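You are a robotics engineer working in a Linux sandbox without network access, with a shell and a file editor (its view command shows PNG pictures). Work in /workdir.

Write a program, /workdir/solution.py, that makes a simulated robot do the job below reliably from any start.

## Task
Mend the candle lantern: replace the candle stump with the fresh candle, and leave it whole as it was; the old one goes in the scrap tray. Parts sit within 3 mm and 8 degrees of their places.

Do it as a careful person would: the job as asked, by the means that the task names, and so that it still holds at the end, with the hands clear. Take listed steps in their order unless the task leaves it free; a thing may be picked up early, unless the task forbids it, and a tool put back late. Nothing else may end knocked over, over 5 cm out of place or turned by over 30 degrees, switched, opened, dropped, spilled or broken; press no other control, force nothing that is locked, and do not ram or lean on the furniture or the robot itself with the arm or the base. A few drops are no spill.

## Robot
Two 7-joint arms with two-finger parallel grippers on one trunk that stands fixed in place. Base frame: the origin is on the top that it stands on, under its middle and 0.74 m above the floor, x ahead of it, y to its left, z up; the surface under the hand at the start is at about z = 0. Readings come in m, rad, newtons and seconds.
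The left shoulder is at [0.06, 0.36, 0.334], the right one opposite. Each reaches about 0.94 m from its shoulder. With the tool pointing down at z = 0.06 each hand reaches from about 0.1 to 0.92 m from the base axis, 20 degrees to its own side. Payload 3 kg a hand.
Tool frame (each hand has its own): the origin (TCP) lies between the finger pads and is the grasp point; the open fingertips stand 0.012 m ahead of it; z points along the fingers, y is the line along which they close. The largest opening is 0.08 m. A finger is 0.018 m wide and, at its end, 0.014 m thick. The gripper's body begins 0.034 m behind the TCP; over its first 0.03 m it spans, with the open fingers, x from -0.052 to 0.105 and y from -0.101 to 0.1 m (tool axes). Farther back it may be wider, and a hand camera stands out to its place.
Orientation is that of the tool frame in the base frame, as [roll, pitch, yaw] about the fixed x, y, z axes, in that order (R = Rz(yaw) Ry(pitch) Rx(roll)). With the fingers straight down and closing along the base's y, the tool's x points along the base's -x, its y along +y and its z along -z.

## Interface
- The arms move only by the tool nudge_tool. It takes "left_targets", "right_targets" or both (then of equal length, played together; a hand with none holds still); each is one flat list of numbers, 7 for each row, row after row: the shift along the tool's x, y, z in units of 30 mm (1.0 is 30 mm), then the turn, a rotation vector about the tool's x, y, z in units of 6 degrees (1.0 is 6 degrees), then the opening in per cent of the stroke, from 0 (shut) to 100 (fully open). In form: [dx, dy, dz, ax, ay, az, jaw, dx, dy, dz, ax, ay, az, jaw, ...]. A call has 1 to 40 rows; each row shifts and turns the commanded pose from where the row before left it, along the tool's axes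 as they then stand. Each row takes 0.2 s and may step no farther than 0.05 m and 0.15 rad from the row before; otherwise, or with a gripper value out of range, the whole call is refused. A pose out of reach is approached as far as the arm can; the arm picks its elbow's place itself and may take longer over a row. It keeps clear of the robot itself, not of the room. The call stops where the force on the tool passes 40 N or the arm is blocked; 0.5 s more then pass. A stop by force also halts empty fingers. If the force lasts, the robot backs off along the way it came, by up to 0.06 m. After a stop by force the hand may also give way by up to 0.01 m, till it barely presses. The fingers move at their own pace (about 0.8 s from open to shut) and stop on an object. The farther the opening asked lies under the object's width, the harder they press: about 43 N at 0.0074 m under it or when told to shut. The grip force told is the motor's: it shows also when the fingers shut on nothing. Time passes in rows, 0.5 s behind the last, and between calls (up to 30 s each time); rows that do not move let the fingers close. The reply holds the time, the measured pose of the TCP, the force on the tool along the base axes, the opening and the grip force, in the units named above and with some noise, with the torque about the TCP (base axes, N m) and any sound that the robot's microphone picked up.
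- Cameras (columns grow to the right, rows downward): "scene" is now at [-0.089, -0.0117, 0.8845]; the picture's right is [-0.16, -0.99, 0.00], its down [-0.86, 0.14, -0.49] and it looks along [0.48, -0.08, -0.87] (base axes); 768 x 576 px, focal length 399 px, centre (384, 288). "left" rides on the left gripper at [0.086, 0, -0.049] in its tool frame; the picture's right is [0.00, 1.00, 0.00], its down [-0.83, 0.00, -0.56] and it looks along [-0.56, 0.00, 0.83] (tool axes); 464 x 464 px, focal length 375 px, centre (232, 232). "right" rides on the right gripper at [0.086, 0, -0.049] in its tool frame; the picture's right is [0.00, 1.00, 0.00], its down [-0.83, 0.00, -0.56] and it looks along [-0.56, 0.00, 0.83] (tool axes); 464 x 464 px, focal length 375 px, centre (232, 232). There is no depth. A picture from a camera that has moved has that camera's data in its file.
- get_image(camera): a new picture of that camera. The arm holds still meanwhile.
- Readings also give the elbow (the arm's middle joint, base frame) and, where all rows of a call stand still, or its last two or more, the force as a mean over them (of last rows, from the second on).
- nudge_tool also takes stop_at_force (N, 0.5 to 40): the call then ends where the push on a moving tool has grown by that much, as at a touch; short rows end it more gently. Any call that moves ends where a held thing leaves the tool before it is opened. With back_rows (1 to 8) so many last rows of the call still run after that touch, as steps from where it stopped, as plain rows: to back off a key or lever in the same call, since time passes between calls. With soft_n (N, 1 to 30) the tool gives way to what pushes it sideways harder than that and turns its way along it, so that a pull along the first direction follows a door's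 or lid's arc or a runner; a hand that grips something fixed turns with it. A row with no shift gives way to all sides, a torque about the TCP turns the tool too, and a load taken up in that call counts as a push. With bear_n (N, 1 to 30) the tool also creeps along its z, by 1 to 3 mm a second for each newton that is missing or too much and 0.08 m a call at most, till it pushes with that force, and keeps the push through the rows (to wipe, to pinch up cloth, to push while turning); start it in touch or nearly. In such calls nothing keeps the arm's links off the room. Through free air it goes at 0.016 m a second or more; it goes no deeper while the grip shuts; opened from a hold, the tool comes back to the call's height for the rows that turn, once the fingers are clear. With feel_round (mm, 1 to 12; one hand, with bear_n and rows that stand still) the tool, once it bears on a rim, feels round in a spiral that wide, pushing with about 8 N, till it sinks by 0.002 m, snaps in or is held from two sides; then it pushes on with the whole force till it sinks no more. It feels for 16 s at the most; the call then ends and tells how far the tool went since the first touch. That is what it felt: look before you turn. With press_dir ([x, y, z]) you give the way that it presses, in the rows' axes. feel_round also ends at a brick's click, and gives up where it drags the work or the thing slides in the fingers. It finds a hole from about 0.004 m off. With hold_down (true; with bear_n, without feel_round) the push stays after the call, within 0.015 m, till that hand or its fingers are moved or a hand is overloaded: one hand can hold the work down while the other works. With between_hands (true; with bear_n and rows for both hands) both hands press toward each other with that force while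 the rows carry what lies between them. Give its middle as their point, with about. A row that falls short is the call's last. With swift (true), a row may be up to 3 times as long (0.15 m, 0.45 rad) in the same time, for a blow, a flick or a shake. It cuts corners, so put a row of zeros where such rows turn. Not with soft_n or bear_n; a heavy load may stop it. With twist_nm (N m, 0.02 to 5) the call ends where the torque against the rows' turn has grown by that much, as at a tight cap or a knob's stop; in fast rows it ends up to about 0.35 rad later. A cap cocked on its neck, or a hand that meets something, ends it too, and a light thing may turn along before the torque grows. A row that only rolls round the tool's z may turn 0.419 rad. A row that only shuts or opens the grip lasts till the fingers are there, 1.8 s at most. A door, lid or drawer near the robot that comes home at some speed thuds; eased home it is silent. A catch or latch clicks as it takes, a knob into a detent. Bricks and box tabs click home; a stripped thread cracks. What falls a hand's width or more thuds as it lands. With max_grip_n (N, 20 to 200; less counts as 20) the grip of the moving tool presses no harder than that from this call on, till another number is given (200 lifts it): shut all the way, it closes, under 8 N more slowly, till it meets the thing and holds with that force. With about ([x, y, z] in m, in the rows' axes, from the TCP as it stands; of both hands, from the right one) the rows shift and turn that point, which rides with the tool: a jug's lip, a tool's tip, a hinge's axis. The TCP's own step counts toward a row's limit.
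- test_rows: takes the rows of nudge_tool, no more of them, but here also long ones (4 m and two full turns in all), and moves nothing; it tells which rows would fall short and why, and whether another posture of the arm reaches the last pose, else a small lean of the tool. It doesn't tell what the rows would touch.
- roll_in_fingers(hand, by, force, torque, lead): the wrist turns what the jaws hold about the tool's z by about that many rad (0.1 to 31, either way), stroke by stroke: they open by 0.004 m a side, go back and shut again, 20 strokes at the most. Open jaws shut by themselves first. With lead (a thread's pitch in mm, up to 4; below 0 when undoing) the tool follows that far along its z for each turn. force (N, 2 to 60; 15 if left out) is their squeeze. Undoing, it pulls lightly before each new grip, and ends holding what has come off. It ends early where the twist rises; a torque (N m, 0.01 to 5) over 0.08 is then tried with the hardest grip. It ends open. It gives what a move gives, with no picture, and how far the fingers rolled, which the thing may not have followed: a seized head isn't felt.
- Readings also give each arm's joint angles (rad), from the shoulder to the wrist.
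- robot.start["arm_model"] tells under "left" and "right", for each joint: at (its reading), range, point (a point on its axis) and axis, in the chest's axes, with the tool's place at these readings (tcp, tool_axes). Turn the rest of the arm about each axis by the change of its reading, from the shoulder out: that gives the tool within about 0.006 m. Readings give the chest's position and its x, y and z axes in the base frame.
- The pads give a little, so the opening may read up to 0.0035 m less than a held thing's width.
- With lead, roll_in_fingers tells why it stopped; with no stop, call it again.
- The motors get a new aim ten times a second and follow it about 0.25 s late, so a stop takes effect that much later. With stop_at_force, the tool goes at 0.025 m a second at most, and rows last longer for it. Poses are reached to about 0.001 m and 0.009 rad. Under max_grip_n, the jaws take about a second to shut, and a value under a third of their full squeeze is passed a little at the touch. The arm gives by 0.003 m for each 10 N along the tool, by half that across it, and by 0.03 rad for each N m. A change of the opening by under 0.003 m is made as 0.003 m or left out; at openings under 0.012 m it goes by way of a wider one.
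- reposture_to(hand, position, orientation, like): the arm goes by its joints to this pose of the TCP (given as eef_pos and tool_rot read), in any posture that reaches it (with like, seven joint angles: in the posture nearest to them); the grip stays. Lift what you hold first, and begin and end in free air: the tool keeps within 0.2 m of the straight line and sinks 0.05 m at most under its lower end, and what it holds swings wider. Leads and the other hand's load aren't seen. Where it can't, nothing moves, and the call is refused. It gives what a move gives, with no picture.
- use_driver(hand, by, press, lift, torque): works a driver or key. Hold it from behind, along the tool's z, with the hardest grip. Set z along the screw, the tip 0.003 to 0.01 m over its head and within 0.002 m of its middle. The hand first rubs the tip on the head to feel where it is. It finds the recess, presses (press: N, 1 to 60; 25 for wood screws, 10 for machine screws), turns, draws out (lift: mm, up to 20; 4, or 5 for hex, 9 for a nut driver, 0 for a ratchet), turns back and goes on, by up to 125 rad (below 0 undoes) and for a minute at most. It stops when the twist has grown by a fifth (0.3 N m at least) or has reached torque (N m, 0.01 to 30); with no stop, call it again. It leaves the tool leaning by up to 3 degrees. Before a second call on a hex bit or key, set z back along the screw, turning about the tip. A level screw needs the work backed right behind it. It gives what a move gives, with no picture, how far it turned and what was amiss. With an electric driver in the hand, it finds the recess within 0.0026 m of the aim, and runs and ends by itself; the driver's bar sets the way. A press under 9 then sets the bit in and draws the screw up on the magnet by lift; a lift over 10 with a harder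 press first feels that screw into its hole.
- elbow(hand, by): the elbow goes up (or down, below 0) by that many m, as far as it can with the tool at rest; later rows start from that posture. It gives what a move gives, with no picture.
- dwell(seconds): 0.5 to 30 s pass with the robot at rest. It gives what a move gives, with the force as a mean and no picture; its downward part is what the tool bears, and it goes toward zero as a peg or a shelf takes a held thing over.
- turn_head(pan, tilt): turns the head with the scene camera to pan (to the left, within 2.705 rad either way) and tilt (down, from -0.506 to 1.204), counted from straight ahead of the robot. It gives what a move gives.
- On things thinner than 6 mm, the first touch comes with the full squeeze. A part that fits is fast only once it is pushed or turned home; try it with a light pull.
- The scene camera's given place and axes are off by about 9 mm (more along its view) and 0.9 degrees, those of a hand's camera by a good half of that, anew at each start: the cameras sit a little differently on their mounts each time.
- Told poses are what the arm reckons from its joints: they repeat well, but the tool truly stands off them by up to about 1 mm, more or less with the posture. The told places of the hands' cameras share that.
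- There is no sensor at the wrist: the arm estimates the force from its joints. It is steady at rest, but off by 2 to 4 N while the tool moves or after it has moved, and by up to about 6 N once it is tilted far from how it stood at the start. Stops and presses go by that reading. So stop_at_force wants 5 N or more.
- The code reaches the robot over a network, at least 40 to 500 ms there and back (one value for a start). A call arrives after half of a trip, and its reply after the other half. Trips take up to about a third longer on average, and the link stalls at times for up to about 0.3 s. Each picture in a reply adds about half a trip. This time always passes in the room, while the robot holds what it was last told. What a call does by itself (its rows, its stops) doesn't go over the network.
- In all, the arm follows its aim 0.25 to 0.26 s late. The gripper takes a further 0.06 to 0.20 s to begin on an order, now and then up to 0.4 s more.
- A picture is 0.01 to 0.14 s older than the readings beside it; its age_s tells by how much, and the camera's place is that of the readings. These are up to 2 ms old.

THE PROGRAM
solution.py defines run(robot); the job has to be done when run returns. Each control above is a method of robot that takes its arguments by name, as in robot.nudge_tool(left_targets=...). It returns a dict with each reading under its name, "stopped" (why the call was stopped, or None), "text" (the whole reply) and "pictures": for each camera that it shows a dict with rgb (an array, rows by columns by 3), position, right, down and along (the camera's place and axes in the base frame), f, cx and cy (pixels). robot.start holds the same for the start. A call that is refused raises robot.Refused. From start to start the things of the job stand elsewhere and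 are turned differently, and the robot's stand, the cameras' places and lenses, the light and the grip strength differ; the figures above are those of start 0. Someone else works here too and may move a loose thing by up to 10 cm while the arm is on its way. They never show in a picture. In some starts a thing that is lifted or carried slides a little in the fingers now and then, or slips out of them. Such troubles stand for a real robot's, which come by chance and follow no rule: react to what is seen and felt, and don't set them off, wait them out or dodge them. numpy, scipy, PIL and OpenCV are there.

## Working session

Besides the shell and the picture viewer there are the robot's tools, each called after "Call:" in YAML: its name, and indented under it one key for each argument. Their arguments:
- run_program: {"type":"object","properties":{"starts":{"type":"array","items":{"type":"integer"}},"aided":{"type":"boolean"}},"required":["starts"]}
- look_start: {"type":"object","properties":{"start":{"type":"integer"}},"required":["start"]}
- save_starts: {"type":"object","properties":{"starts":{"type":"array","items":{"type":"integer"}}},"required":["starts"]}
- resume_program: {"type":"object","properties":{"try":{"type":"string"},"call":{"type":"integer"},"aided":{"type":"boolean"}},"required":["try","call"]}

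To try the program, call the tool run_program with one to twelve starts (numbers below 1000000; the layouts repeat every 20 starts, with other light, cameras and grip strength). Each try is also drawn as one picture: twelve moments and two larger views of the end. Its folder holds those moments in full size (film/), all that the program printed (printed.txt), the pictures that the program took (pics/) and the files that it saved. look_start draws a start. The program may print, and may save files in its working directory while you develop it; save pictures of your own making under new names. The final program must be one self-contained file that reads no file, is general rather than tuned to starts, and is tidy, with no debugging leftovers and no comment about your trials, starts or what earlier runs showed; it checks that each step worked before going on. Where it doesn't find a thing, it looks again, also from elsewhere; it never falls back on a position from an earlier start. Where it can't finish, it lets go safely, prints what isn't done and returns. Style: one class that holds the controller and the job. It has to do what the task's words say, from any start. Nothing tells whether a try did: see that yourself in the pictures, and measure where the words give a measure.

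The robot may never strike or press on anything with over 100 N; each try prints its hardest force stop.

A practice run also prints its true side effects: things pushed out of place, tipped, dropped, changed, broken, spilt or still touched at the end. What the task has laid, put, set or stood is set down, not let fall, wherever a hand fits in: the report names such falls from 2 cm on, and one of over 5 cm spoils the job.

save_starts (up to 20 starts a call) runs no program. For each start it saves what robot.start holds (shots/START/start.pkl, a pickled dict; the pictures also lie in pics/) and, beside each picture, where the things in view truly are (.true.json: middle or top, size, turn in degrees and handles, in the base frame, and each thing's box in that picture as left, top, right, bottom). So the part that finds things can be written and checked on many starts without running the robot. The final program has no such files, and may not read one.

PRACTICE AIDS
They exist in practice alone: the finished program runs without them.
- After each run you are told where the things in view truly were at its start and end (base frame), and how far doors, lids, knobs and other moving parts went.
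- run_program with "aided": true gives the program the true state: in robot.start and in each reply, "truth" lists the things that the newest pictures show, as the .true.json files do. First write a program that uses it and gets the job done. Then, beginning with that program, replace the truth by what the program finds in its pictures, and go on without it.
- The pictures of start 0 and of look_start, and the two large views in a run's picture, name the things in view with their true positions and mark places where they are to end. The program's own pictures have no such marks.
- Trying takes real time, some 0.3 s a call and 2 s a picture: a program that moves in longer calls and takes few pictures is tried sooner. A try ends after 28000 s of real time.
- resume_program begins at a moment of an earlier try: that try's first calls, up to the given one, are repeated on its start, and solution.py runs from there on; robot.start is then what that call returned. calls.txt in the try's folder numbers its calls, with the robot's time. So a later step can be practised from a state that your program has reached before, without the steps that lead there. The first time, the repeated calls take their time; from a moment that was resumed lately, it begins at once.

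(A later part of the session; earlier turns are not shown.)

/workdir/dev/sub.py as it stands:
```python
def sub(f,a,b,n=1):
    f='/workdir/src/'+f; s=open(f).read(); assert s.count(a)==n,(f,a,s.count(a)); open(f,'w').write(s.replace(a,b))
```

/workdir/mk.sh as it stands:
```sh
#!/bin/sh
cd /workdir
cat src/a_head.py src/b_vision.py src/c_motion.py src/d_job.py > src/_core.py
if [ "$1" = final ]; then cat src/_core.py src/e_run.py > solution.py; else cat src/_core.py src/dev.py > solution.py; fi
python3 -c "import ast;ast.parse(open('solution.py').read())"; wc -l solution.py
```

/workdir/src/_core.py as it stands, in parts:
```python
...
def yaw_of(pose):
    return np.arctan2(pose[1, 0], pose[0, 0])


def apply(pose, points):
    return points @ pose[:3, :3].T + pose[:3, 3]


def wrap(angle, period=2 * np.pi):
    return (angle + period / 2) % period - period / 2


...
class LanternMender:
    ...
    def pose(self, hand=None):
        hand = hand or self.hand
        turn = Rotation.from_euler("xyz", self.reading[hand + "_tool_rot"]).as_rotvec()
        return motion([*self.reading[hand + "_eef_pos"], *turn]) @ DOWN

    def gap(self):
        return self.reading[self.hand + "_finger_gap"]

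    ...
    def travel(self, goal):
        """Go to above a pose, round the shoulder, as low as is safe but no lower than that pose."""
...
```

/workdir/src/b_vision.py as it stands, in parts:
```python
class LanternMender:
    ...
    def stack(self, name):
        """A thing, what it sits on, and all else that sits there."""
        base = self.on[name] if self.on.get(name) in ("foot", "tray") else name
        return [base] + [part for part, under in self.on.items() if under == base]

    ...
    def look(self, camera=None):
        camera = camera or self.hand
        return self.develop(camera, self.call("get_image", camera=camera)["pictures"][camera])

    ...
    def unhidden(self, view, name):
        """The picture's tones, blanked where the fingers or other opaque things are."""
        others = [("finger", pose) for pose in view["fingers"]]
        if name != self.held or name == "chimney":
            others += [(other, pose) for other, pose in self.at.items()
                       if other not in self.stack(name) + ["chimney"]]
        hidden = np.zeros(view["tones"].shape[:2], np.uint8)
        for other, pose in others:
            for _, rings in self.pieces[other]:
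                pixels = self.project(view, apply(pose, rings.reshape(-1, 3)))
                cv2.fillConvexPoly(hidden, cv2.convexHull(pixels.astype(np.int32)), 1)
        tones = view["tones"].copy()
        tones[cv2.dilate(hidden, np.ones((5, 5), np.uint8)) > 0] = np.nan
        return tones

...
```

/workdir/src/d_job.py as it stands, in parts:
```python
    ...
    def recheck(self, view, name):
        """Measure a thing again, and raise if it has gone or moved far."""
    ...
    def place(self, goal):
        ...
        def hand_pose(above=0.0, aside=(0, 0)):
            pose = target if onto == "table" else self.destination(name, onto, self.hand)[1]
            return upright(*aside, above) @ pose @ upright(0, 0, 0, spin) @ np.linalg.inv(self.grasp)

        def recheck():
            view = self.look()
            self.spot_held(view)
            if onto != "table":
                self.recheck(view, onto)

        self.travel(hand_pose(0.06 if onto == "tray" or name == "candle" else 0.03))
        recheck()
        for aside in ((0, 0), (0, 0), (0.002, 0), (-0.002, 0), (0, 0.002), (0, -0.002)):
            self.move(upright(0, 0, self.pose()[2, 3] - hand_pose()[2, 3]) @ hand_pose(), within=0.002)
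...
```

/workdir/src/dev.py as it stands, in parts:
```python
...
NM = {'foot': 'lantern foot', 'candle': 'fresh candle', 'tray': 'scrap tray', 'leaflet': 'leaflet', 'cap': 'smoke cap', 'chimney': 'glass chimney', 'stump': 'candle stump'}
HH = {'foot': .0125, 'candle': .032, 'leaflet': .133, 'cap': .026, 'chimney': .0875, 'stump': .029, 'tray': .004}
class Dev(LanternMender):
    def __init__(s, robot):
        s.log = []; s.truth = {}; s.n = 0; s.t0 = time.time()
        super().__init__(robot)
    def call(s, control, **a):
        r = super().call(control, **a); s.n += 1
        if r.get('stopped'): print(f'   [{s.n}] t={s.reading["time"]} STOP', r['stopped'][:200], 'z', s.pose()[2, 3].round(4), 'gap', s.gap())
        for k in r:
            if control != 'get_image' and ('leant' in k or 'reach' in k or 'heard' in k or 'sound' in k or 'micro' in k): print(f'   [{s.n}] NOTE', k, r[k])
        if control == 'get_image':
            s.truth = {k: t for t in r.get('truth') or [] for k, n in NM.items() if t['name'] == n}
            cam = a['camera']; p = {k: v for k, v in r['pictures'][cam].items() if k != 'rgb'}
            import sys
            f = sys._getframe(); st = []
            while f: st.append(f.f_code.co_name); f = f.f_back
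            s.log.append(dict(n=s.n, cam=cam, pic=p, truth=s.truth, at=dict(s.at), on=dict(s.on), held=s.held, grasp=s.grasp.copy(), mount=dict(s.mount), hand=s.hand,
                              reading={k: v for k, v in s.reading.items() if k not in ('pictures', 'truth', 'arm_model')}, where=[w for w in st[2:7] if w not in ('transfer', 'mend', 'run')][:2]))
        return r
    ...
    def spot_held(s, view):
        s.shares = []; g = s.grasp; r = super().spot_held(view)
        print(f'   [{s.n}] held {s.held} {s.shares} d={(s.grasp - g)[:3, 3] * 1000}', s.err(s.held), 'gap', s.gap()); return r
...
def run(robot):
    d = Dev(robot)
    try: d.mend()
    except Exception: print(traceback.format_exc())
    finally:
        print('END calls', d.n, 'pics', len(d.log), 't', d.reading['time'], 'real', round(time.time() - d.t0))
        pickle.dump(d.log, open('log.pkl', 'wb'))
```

View /tmp/m.png

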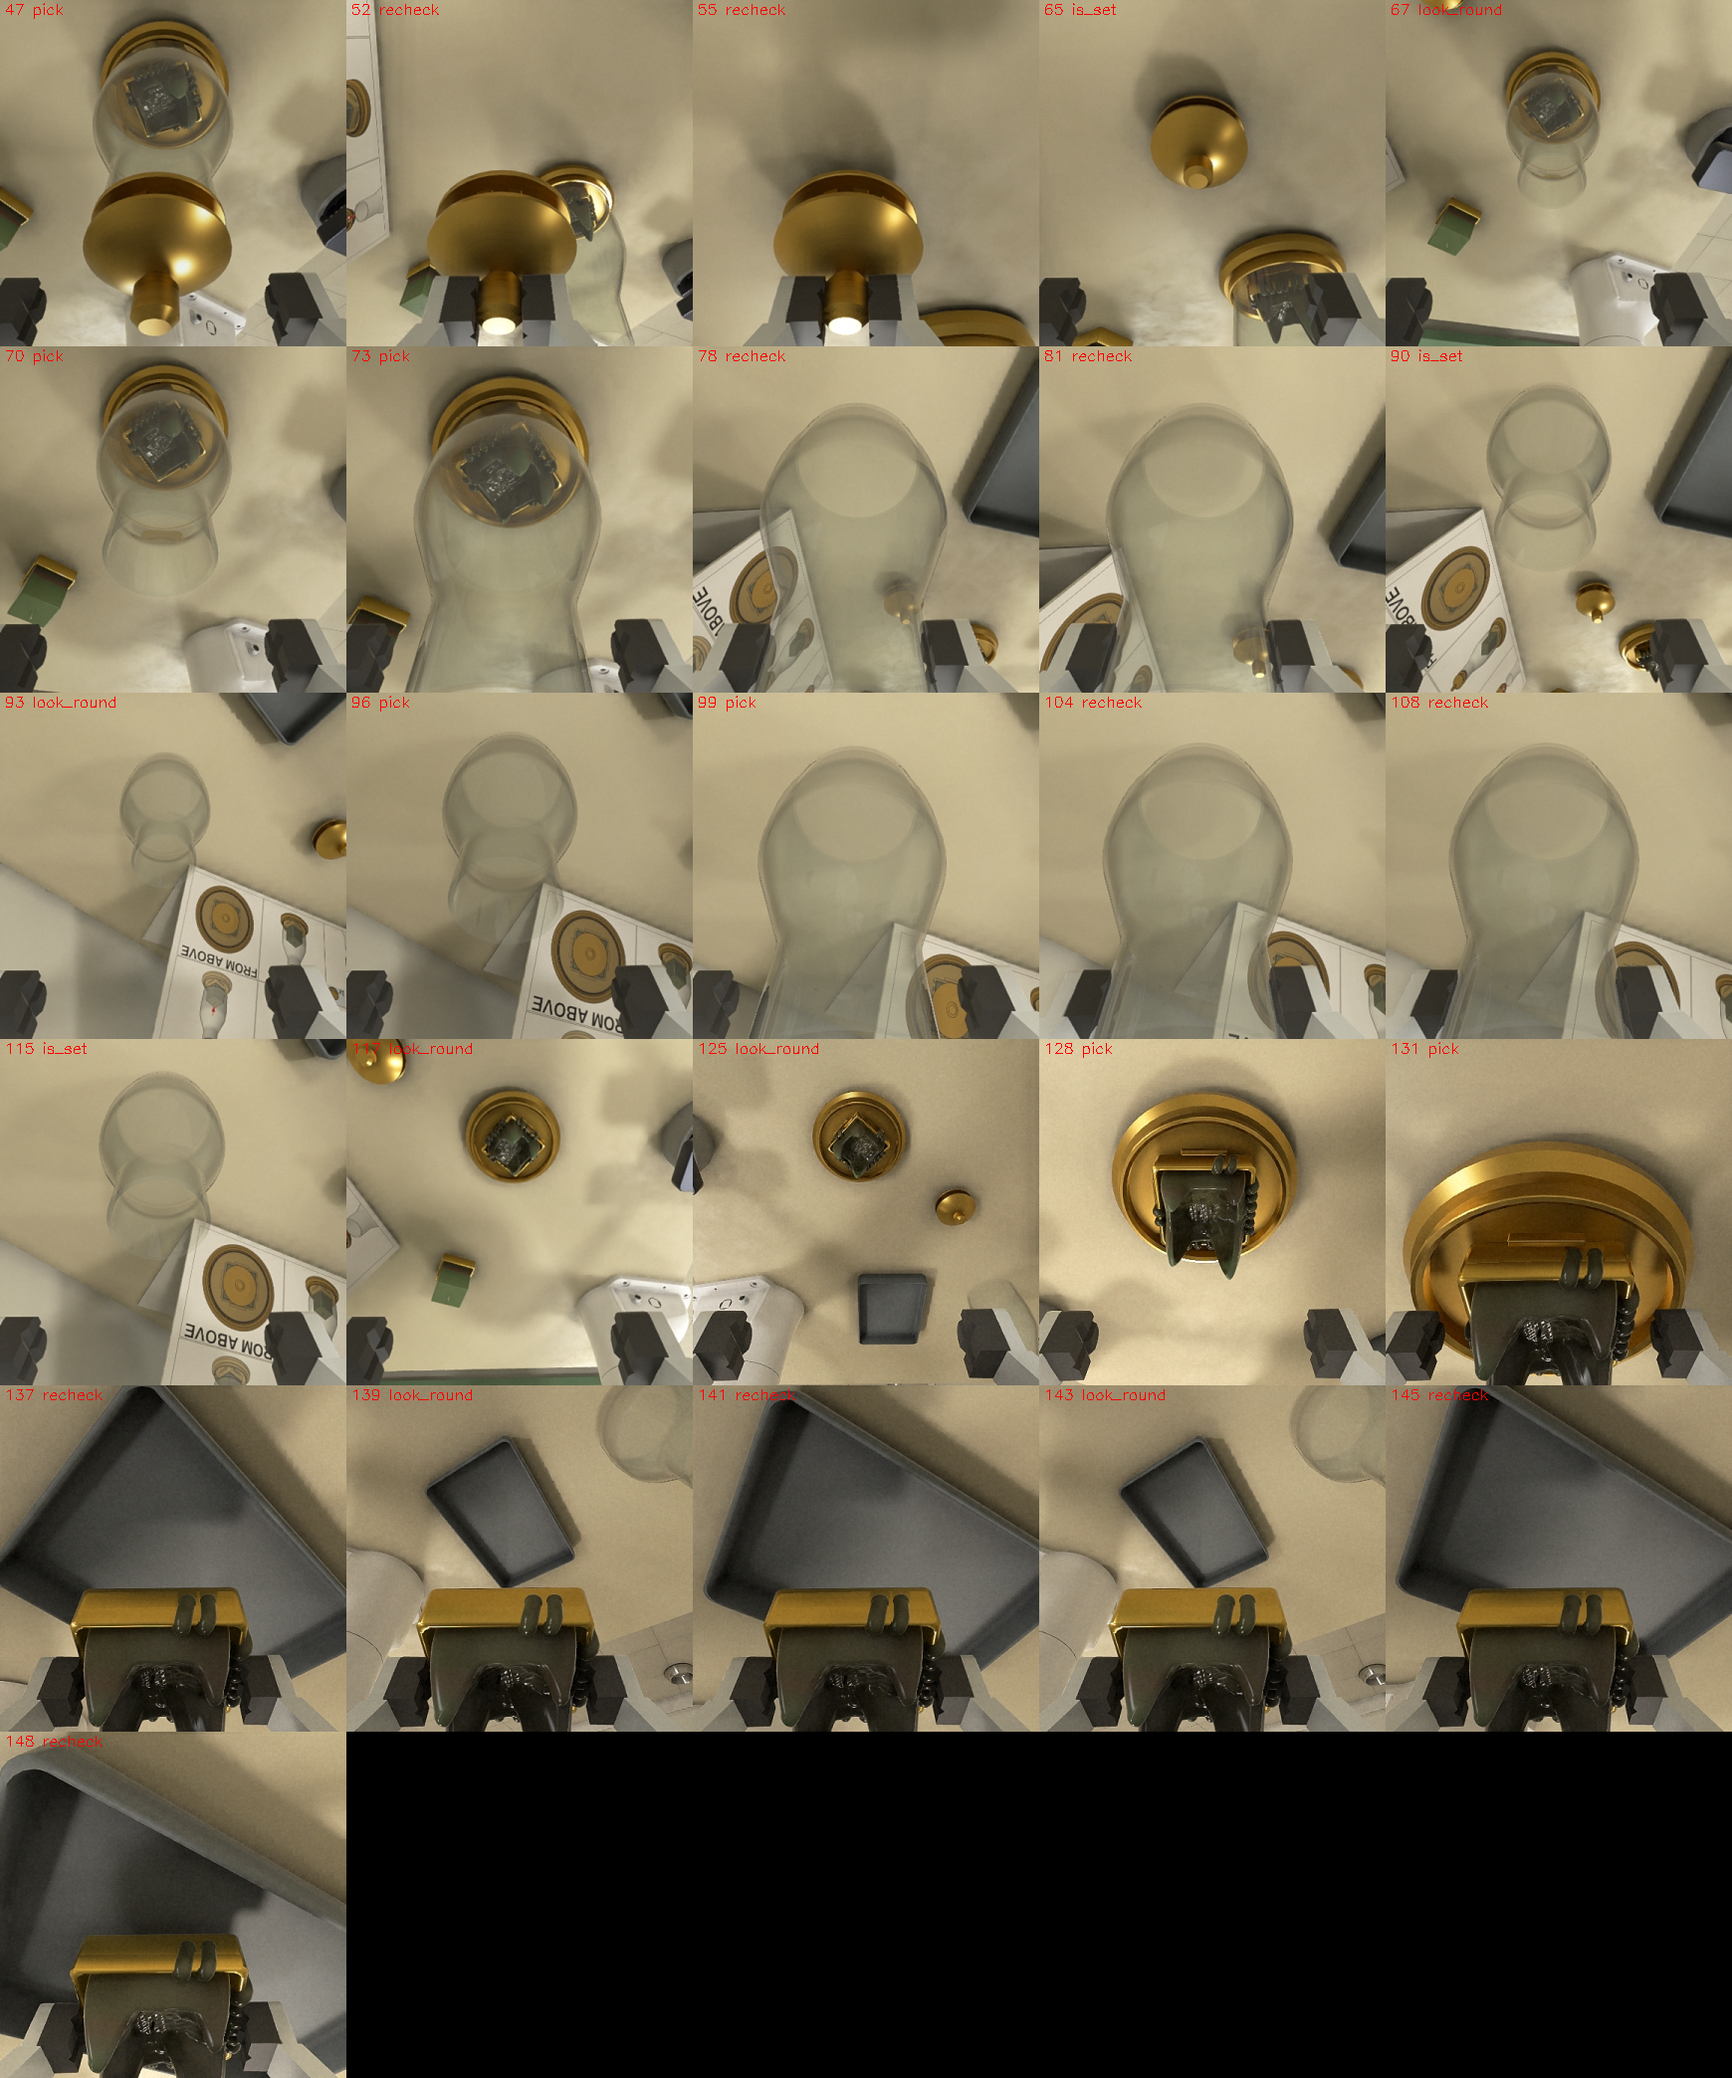

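```bash
cd /workdir && python3 - <<'E'
import sys; sys.path.insert(0,'dev')
from sub import sub
sub('d_job.py',"""        def recheck():
            view = self.look()
            self.spot_held(view)
            if onto != "table":
                self.recheck(view, onto)

        self.travel(hand_pose(0.06 if onto == "tray" or name == "candle" else 0.03))
        recheck()
""","""        def recheck(targets=("foot",)):
            view = self.look()
            self.spot_held(view)
            if onto in targets:
                self.recheck(view, onto)

        self.travel(hand_pose(0.2 if onto == "tray" else 0.06 if name == "candle" else 0.03))
        recheck(("foot", "tray"))
""")
sub('b_vision.py',"""        if name != self.held or name == "chimney":
            others += [(other, pose) for other, pose in self.at.items()
                       if other not in self.stack(name) + ["chimney"]]
""","""        others += [(other, pose) for other, pose in self.at.items() if other not in self.stack(name) + ["chimney"]
                   and (name != self.held or name == "chimney" or other not in ("tray", "leaflet"))]
""")
sub('dev.py',"""        if control == 'get_image':
            s.truth =""","""        for t in r.get('truth') or []:
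            for k, n in NM.items():
                if t['name'] == n and 'centre' in t:
                    c = np.array(t['centre']); held = k == s.held
                    if held: c = apply(np.linalg.inv(s.pose()), c)
                    now = (held, c, t['yaw'] - np.degrees(yaw_of(s.pose())) * held, t['tilt'])
                    old = s.last.get(k)
                    if old and old[0] == held and (np.linalg.norm(old[1] - c) > 0.0022 or abs(wrap(now[2] - old[2], 360)) > 2.5 or abs(old[3] - now[3]) > 2):
                        print(f'   [{s.n}] !!! TRUE', 'SLIDE' if held else 'MOVE', k, old[1] * 1000, '->', c * 1000, 'yaw', round(wrap(now[2] - old[2], 360)), 'tilt', old[3], now[3], 'hand', s.pose()[:3, 3] * 1000, 'gap', s.gap())
                    s.last[k] = now
        if s.held in s.last and not s.last[s.held][0]: del s.last[s.held]
        if control == 'get_image':
            s.truth =""")
sub('dev.py',"s.log = [];","s.log = []; s.last = {};")
sub('dev.py',"r['stopped'][:200]","r['stopped'][:90]")
sub('dev.py',"if r.get('stopped'): print","if r.get('stopped') and 'as much as was asked' not in r['stopped']: print")
sub('dev.py',"""        pickle.dump(d.log""","""        print('.' * 2500)
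        pickle.dump(d.log""")
E
./mk.sh
```

```text
954 solution.py
```

Call:
run_program:
  starts: [0,1,2,3,5,6]
  aided: true

```text
start 0: the program ran to its end; ended at 236 s after 123 calls; force stops 0; side effects: none; picture: runs/010_start0/film.png
truly, at the start (base frame, m): lantern foot middle [0.251, 0.001, 0.013], turned -43.0 degrees; fresh candle middle [0.362, 0.239, 0.032], turned 156.0 degrees; glass chimney middle [0.251, 0.001, 0.104], turned -43.0 degrees; smoke cap middle [0.251, 0.001, 0.209], turned -43.0 degrees; candle stump middle [0.251, 0.001, 0.045], turned -43.0 degrees; scrap tray top [0.31, -0.36, 0.004], turned -90.0 degrees; leaflet middle [0.604, 0.012, 0.133], turned -72.0 degrees
truly, at the end (base frame, m): lantern foot middle [0.251, 0.001, 0.013], turned -43.0 degrees; fresh candle middle [0.453, 0.249, 0.032], turned 152.0 degrees; glass chimney middle [0.557, 0.358, 0.088], turned -43.0 degrees; smoke cap middle [0.397, -0.122, 0.026], turned -43.0 degrees; candle stump middle [0.311, -0.334, 0.033], turned -58.0 degrees; scrap tray top [0.31, -0.36, 0.004], turned -90.0 degrees; leaflet middle [0.604, 0.012, 0.133], turned -72.0 degrees
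................................................................................................................................................................................................................................................................................................................................................................................................................................................................................................................................................................................................................................................................................................................................................................................................................................................................................................................................................................................................................................................................................................................................................................................................................................................................................................................................................................................................................................................................................................................................................................................................................................................................................................................................................................................................................................................................................................................................................................................................................................................................................................................................................................................................................................................................................................................................................................................................................................................................................................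...................................................................................................

start 1: the program ran to its end; ended at 294 s after 95 calls; force stops 0; side effects: none; picture: runs/010_start1/film.png
truly, at the start (base frame, m): lantern foot middle [0.349, -0.02, 0.013], turned -151.0 degrees; fresh candle middle [0.194, 0.221, 0.032], turned -85.0 degrees; glass chimney middle [0.349, -0.02, 0.104], turned -151.0 degrees; smoke cap middle [0.349, -0.02, 0.209], turned -151.0 degrees; candle stump middle [0.349, -0.02, 0.045], turned -151.0 degrees; scrap tray top [0.26, -0.31, 0.004], turned -90.0 degrees; leaflet middle [0.583, -0.128, 0.133], turned -84.0 degrees; scrap tray middle [0.26, -0.31, 0.013], turned -90.0 degrees
truly, at the end (base frame, m): lantern foot middle [0.349, -0.02, 0.013], turned -151.0 degrees; fresh candle middle [0.194, 0.221, 0.032], turned -85.0 degrees; glass chimney middle [0.349, -0.02, 0.104], turned -151.0 degrees; smoke cap middle [0.349, -0.02, 0.209], turned -151.0 degrees; candle stump middle [0.349, -0.02, 0.045], turned -151.0 degrees; scrap tray top [0.26, -0.31, 0.004], turned -90.0 degrees
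................................................................................................................................................................................................................................................................................................................................................................................................................................................................................................................................................................................................................................................................................................................................................................................................................................................................................................................................................................................................................................................................................................................................................................................................................................................................................................................................................................................................................................................................................................................................................................................................................................................................................................................................................................................................................................................................................................................................................................................................................................................................................................................................................................................................................................................................................................................................................................................................................................................................................................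...................................................................................................

start 2: the program ran to its end; ended at 440 s after 320 calls; force stops 0; side effects: none; picture: runs/010_start2/film.png
truly, at the start (base frame, m): lantern foot middle [0.394, 0.107, 0.013], turned -97.0 degrees; fresh candle middle [0.22, 0.229, 0.032], turned 24.0 degrees; glass chimney middle [0.394, 0.107, 0.104], turned -97.0 degrees; smoke cap middle [0.394, 0.107, 0.209], turned -97.0 degrees; candle stump middle [0.394, 0.107, 0.045], turned -97.0 degrees; scrap tray top [0.31, -0.21, 0.004], turned -90.0 degrees; leaflet middle [0.615, 0.141, 0.133], turned -89.0 degrees
truly, at the end (base frame, m): lantern foot middle [0.395, 0.106, 0.013], turned -97.0 degrees; fresh candle middle [0.402, -0.018, 0.032], turned 5.0 degrees; glass chimney middle [0.398, 0.407, 0.088], turned -100.0 degrees; smoke cap middle [0.22, 0.058, 0.026], turned -96.0 degrees; candle stump middle [0.312, -0.211, 0.033], turned -166.0 degrees; scrap tray top [0.31, -0.21, 0.004], turned -90.0 degrees; leaflet middle [0.615, 0.141, 0.133], turned -89.0 degrees; scrap tray middle [0.31, -0.21, 0.013], turned -90.0 degrees
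................................................................................................................................................................................................................................................................................................................................................................................................................................................................................................................................................................................................................................................................................................................................................................................................................................................................................................................................................................................................................................................................................................................................................................................................................................................................................................................................................................................................................................................................................................................................................................................................................................................................................................................................................................................................................................................................................................................................................................................................................................................................................................................................................................................................................................................................................................................................................................................................................................................................................................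...................................................................................................

start 3: the program ran to its end; ended at 225 s after 109 calls; force stops 0; side effects: none; picture: runs/010_start3/film.png
truly, at the start (base frame, m): lantern foot middle [0.211, 0.102, 0.013], turned -108.0 degrees; fresh candle middle [0.34, 0.306, 0.032], turned -11.0 degrees; glass chimney middle [0.211, 0.102, 0.104], turned -108.0 degrees; smoke cap middle [0.211, 0.102, 0.209], turned -108.0 degrees; candle stump middle [0.211, 0.102, 0.045], turned -108.0 degrees; scrap tray top [0.26, -0.26, 0.004], turned -90.0 degrees; leaflet middle [0.57, 0.099, 0.133], turned -93.0 degrees
truly, at the end (base frame, m): lantern foot middle [0.211, 0.102, 0.013], turned -108.0 degrees; fresh candle middle [0.34, 0.306, 0.032], turned -11.0 degrees; glass chimney middle [0.211, 0.102, 0.104], turned -108.0 degrees; smoke cap middle [0.211, 0.102, 0.209], turned -108.0 degrees; candle stump middle [0.211, 0.102, 0.045], turned -108.0 degrees; scrap tray top [0.26, -0.26, 0.004], turned -90.0 degrees
..............................................................................................................................................................................................................................................................................................................................................................................................................................................................................................................................................................................................................................................................................................................................................................................................................................................................................................................................................................................................................................................................................................................................................................................................................................................................................................................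.....................................................................................................................................................................................................................................................................................................................................................................................................................................................................................................................................................................................................................................................................................................................................................................................................................................................................................................................................................................................................................................................................................................................................................................................................................................................................................

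start 5: the program ran to its end; ended at 472 s after 295 calls; force stops 3, the hardest at 44 N; side effects: none; picture: runs/010_start5/film.png
truly, at the start (base frame, m): lantern foot middle [0.288, 0.037, 0.013], turned -98.0 degrees; fresh candle middle [0.268, 0.263, 0.032], turned -138.0 degrees; glass chimney middle [0.288, 0.037, 0.104], turned -98.0 degrees; smoke cap middle [0.288, 0.037, 0.209], turned -98.0 degrees; candle stump middle [0.288, 0.037, 0.045], turned -98.0 degrees; scrap tray top [0.26, -0.26, 0.004], turned -90.0 degrees; leaflet middle [0.575, -0.046, 0.133], turned -93.0 degrees
truly, at the end (base frame, m): fresh candle middle [0.138, 0.131, 0.032], turned -159.0 degrees; candle stump middle [0.259, -0.261, 0.033], turned -165.0 degrees; scrap tray top [0.26, -0.26, 0.004], turned -90.0 degrees
...............................................................................................................................................................................................................................................................................................................................................................................................................................................................................................................................................................................................................................................................................................................................................................................................................................................................................................................................................................................................................................................................................................................................................................................................................................................................................................................................................................................................................................................................................................................................................................................................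....................................................................................................................................................................................................................................................................................................................................................................................................................................................................................................................................................................................................................................................................................................................................................................................................................................................................................................................................................................................................

start 6: the program ran to its end; ended at 303 s after 102 calls; force stops 0; side effects: none; picture: runs/010_start6/film.png
truly, at the start (base frame, m): lantern foot middle [0.277, 0.003, 0.013], turned -50.0 degrees; fresh candle middle [0.253, 0.222, 0.032], turned 171.0 degrees; glass chimney middle [0.277, 0.003, 0.104], turned -50.0 degrees; smoke cap middle [0.277, 0.003, 0.209], turned -50.0 degrees; candle stump middle [0.277, 0.003, 0.045], turned -50.0 degrees; scrap tray top [0.26, -0.26, 0.004], turned -90.0 degrees; leaflet middle [0.544, 0.077, 0.133], turned -100.0 degrees
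truly, at the end (base frame, m): lantern foot middle [0.277, 0.003, 0.013], turned -50.0 degrees; fresh candle middle [0.253, 0.222, 0.032], turned 171.0 degrees; glass chimney middle [0.277, 0.003, 0.104], turned -50.0 degrees; smoke cap middle [0.277, 0.003, 0.209], turned -50.0 degrees; candle stump middle [0.277, 0.003, 0.045], turned -50.0 degrees; scrap tray top [0.26, -0.26, 0.004], turned -90.0 degrees
................................................................................................................................................................................................................................................................................................................................................................................................................................................................................................................................................................................................................................................................................................................................................................................................................................................................................................................................................................................................................................................................................................................................................................................................................................................................................................................................................................................................................................................................................................................................................................................................................................................................................................................................................................................................................................................................................................................................................................................................................................................................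...................................................................................................................................................................................................................................................................................................................................................................................................................................................................................................................................
```

```bash
cd /workdir && python3 - <<'E'
import sys; sys.path.insert(0,'dev')
from sub import sub
sub('dev.py',"        print('.' * 2500)\n","        open('dev.txt', 'w').write('\\n'.join(LINES) + '\\n')\n")
sub('dev.py',"class Dev(","LINES = []\ndef print(*a): LINES.append(' '.join(str(x) for x in a))\nclass Dev(")
E
for s in 0 1 3 6; do echo "#### $s"; grep -v '^\.\.\.' runs/010_start$s/printed.txt | grep -v 'spot .* True \[0\.[5-9][0-9]*\] ' | cut -c1-170 | tail -22; done
```

```text
#### 0
   [65] held chimney [0.54] d=[ 1.  -0.  -3.9] err [ 0.4 -1.1 -3.8] yaw 43.1 tilt 0.3/1 gap 0.0538
   [67] touch -4.3 at [556.5 358.9 162. ] xy off [ 0.4 -0.4]
== stump -> tray call 71 t=150.0 real 63
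   [82] picked stump left gap 0.0573 [  0.    0.  -26.9] q [ 1.   0.2  0.1  2.7 -0.1  0.2 -1.2]
   [84] held stump [0.57] d=[ 0.3 -0.  -2.1] err [-1.3 -1.1 -1.3] yaw -2.2 tilt 4.4/0 gap 0.0573
   [85] !!! TRUE SLIDE stump [ 0.7 -0.3  1.2] -> [ 1.2 -0.4  2.2] yaw 0 tilt 0 4 hand [ 313.1 -332.8  232.7] gap 0.0573
   [88] held stump [0.57] d=[-0.1  0.   2. ] err [-0.5  0.1  0.3] yaw -2.3 tilt 2.1/4 gap 0.0573
   [91] touch 0.4 at [ 311.9 -333.6   31. ] xy off [0.2 0.2]
== candle -> foot call 95 t=192.2 real 77
   [98] !!! TRUE MOVE candle [362. 239.  32.] -> [438. 248.  32.] yaw -4 tilt 0 0 hand [363.5 239.5 113.6] gap 0.08
   [99] !!! TRUE MOVE candle [438. 248.  32.] -> [453. 249.  32.] yaw 0 tilt 0 0 hand [362.6 239.2 114. ] gap 0.08
   [100] ['pick', 'pick'] spot candle True [0.02, 0.79, 0.8, 0.8, 0.8] err [ 2.4  1.2 -0. ] yaw 0.1 tilt 0.0/0 z=0.114
candle to foot: the candle has moved by 0.094 m
candle to foot: there is no room for a hand at the candle
candle to foot: there is no room for a hand at the candle
candle to foot: there is no room for a hand at the candle
candle to foot: there is no room for a hand at the candle
candle to foot: there is no room for a hand at the candle
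candle to foot: there is no room for a hand at the candle
candle to foot: there is no room for a hand at the candle
Stopped: couldn't bring the candle to the foot. Not done: candle to foot, chimney to foot, cap to foot
END calls 123 pics 32 t 235.3 real 91
#### 1
   survey {'foot': (array([345.8, -25.2]), 'err [-3.2 -5.2 -0.5] yaw -29.0 tilt 0.0/0'), 'candle': (array([191.5, 214.9]), 'err [-2.5 -6.1  0. ] yaw 3.2 tilt 0.0/0'), 'tr
== cap -> table call 8 t=25.4 real 24
   [17] ['overview', 'sight'] spot foot True [0.0, 0.44, 0.38, 0.38, 0.17] err [-3.2 -5.2 -0.5] yaw -29.0 tilt 0.0/0 z=0.740
cap to table: the cap isn't where it was
   [27] ['overview', 'sight'] spot foot True [0.0, 0.44, 0.38, 0.41, 0.16] err [-3.4 -5.3 -0.5] yaw -29.0 tilt 0.0/0 z=0.739
cap to table: the cap isn't where it was
   [38] ['overview', 'sight'] spot foot True [0.0, 0.45, 0.36, 0.41, 0.41] err [-3.7 -4.5 -0.5] yaw -29.0 tilt 0.0/0 z=0.741
cap to table: the cap isn't where it was
   [49] ['overview', 'sight'] spot foot True [0.0, 0.44, 0.38, 0.41, 0.38] err [-3.  -5.3 -0.5] yaw -29.0 tilt 0.0/0 z=0.740
cap to table: the cap isn't where it was
   [59] ['overview', 'sight'] spot foot True [0.0, 0.44, 0.41, 0.38, 0.45] err [141.2  -7.9  -0.5] yaw -29.0 tilt 0.0/0 z=0.739
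cap to table: the cap isn't where it was
   mount left [0. 0. 0. 0. 0. 0.] worst 3.325322994952299 ['err [-1.5 -2.8 -0.5] yaw -29.0 tilt 0.0/0', 'err [-1.5 -2.8  0. ] yaw -29.0 tilt 0.0/0']
cap to table: the views of the foot don't agree
   [82] ['overview', 'sight'] spot foot True [0.0, 0.44, 0.36, 0.38, 0.17] err [-3.4 -5.2 -0.5] yaw -29.0 tilt 0.0/0 z=0.741
cap to table: the cap isn't where it was
   [93] ['overview', 'sight'] spot foot True [0.0, 0.44, 0.36, 0.38, 0.38] err [-3.3 -5.1 -0.5] yaw -29.0 tilt 0.0/0 z=0.740
cap to table: the cap isn't where it was
Stopped: couldn't bring the cap to the table. Not done: cap to table, chimney to table, stump to tray, candle to foot, chimney to foot, cap to foot
END calls 95 pics 19 t 293.4 real 91
#### 3
   survey {'foot': (array([230.4, 113. ]), 'err [19.4 11.  -0.5] yaw 18.0 tilt 0.0/0'), 'candle': (array([355.4, 322.1]), 'err [15.4 16.1 -0. ] yaw 2.2 tilt 0.0/0'), 'tra
== cap -> table call 8 t=25.1 real 24
   mount right [0. 0. 0. 0. 0. 0.] worst 94.07114768214521 ['err [-3.  10.8 -0.5] yaw 18.0 tilt 0.0/0', 'err [-3.  10.8  0. ] yaw 18.0 tilt 0.0/0']
cap to table: the views of the foot don't agree
   mount right [0. 0. 0. 0. 0. 0.] worst 71.02534367545033 ['err [-5.3  9.1 -0.5] yaw 18.0 tilt 0.0/0', 'err [-5.3  9.1  0. ] yaw 18.0 tilt 0.0/0']
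cap to table: the views of the foot don't agree
   mount right [0. 0. 0. 0. 0. 0.] worst 71.91602594639807 ['err [-4.9 10.  -0.5] yaw 18.0 tilt 0.0/0', 'err [-4.9 10.   0. ] yaw 18.0 tilt 0.0/0']
cap to table: the views of the foot don't agree
   mount right [0. 0. 0. 0. 0. 0.] worst 65.66579531424992 ['err [-4.9 10.  -0.5] yaw 18.0 tilt 0.0/0', 'err [-4.9 10.   0. ] yaw 18.0 tilt 0.0/0']
cap to table: the views of the foot don't agree
   mount right [0. 0. 0. 0. 0. 0.] worst 92.40711178757951 ['err [-4.9 11.  -0.5] yaw 18.0 tilt 0.0/0', 'err [-4.9 11.   0. ] yaw 18.0 tilt 0.0/0']
cap to table: the views of the foot don't agree
   mount right [0. 0. 0. 0. 0. 0.] worst 70.64998374914103 ['err [-5.  10.6 -0.5] yaw 18.0 tilt 0.0/0', 'err [-5.  10.6  0. ] yaw 18.0 tilt 0.0/0']
cap to table: the views of the foot don't agree
   mount right [0. 0. 0. 0. 0. 0.] worst 69.32378507911065 ['err [-5.  10.1 -0.5] yaw 18.0 tilt 0.0/0', 'err [-5.  10.1  0. ] yaw 18.0 tilt 0.0/0']
cap to table: the views of the foot don't agree
   mount right [0. 0. 0. 0. 0. 0.] worst 74.21715368639447 ['err [-5.4  9.1 -0.5] yaw 18.0 tilt 0.0/0', 'err [-5.4  9.1  0. ] yaw 18.0 tilt 0.0/0']
cap to table: the views of the foot don't agree
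Stopped: couldn't bring the cap to the table. Not done: cap to table, chimney to table, stump to tray, candle to foot, chimney to foot, cap to foot
END calls 109 pics 33 t 224.6 real 82
#### 6
   survey {'foot': (array([278.1,   7.3]), 'err [ 1.1  4.3 -0.5] yaw -40.0 tilt 0.0/0'), 'candle': (array([251.5, 227.5]), 'err [-1.5  5.5  0. ] yaw -1.1 tilt 0.0/0'), 't
== cap -> table call 8 t=28.5 real 27
   mount left [0. 0. 0. 0. 0. 0.] worst 2.388933794448495 ['err [ -4.4 -10.7  -0.5] yaw -40.0 tilt 0.0/0', 'err [ -4.4 -10.7   0. ] yaw -40.0 tilt 0.0/0']
cap to table: the views of the foot don't agree
   [30] ['overview', 'sight'] spot foot True [0.0, 0.51, 0.49, 0.33, 0.15] err [ 1.2  4.4 -0.5] yaw -40.0 tilt 0.0/0 z=0.740
cap to table: the cap isn't where it was
   mount left [0. 0. 0. 0. 0. 0.] worst 2.713114542854115 ['err [ -4.4 -11.   -0.5] yaw -40.0 tilt 0.0/0', 'err [ -4.4 -11.    0. ] yaw -40.0 tilt 0.0/0']
cap to table: the views of the foot don't agree
   [54] ['overview', 'sight'] spot foot True [0.0, 0.49, 0.49, 0.3, 0.18] err [ 1.1  4.4 -0.5] yaw -40.0 tilt 0.0/0 z=0.739
cap to table: the cap isn't where it was
   mount left [0. 0. 0. 0. 0. 0.] worst 2.287720108906094 ['err [ -4.4 -10.6  -0.5] yaw -40.0 tilt 0.0/0', 'err [ -4.4 -10.6   0. ] yaw -40.0 tilt 0.0/0']
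cap to table: the views of the foot don't agree
   [77] ['overview', 'sight'] spot foot True [0.0, 0.53, 0.53, 0.33, 0.33] err [ 0.8  4.8 -0.5] yaw -40.0 tilt 0.0/0 z=0.741
cap to table: the cap isn't where it was
   mount left [0. 0. 0. 0. 0. 0.] worst 2.275220325969708 ['err [ -4.2 -10.7  -0.5] yaw -40.0 tilt 0.0/0', 'err [ -4.2 -10.7   0. ] yaw -40.0 tilt 0.0/0']
cap to table: the views of the foot don't agree
   [100] ['overview', 'sight'] spot foot True [0.0, 0.49, 0.49, 0.37, 0.21] err [ 1.1  4.4 -0.5] yaw -40.0 tilt 0.0/0 z=0.741
cap to table: the cap isn't where it was
Stopped: couldn't bring the cap to the table. Not done: cap to table, chimney to table, stump to tray, candle to foot, chimney to foot, cap to foot
END calls 102 pics 25 t 302.7 real 96
```

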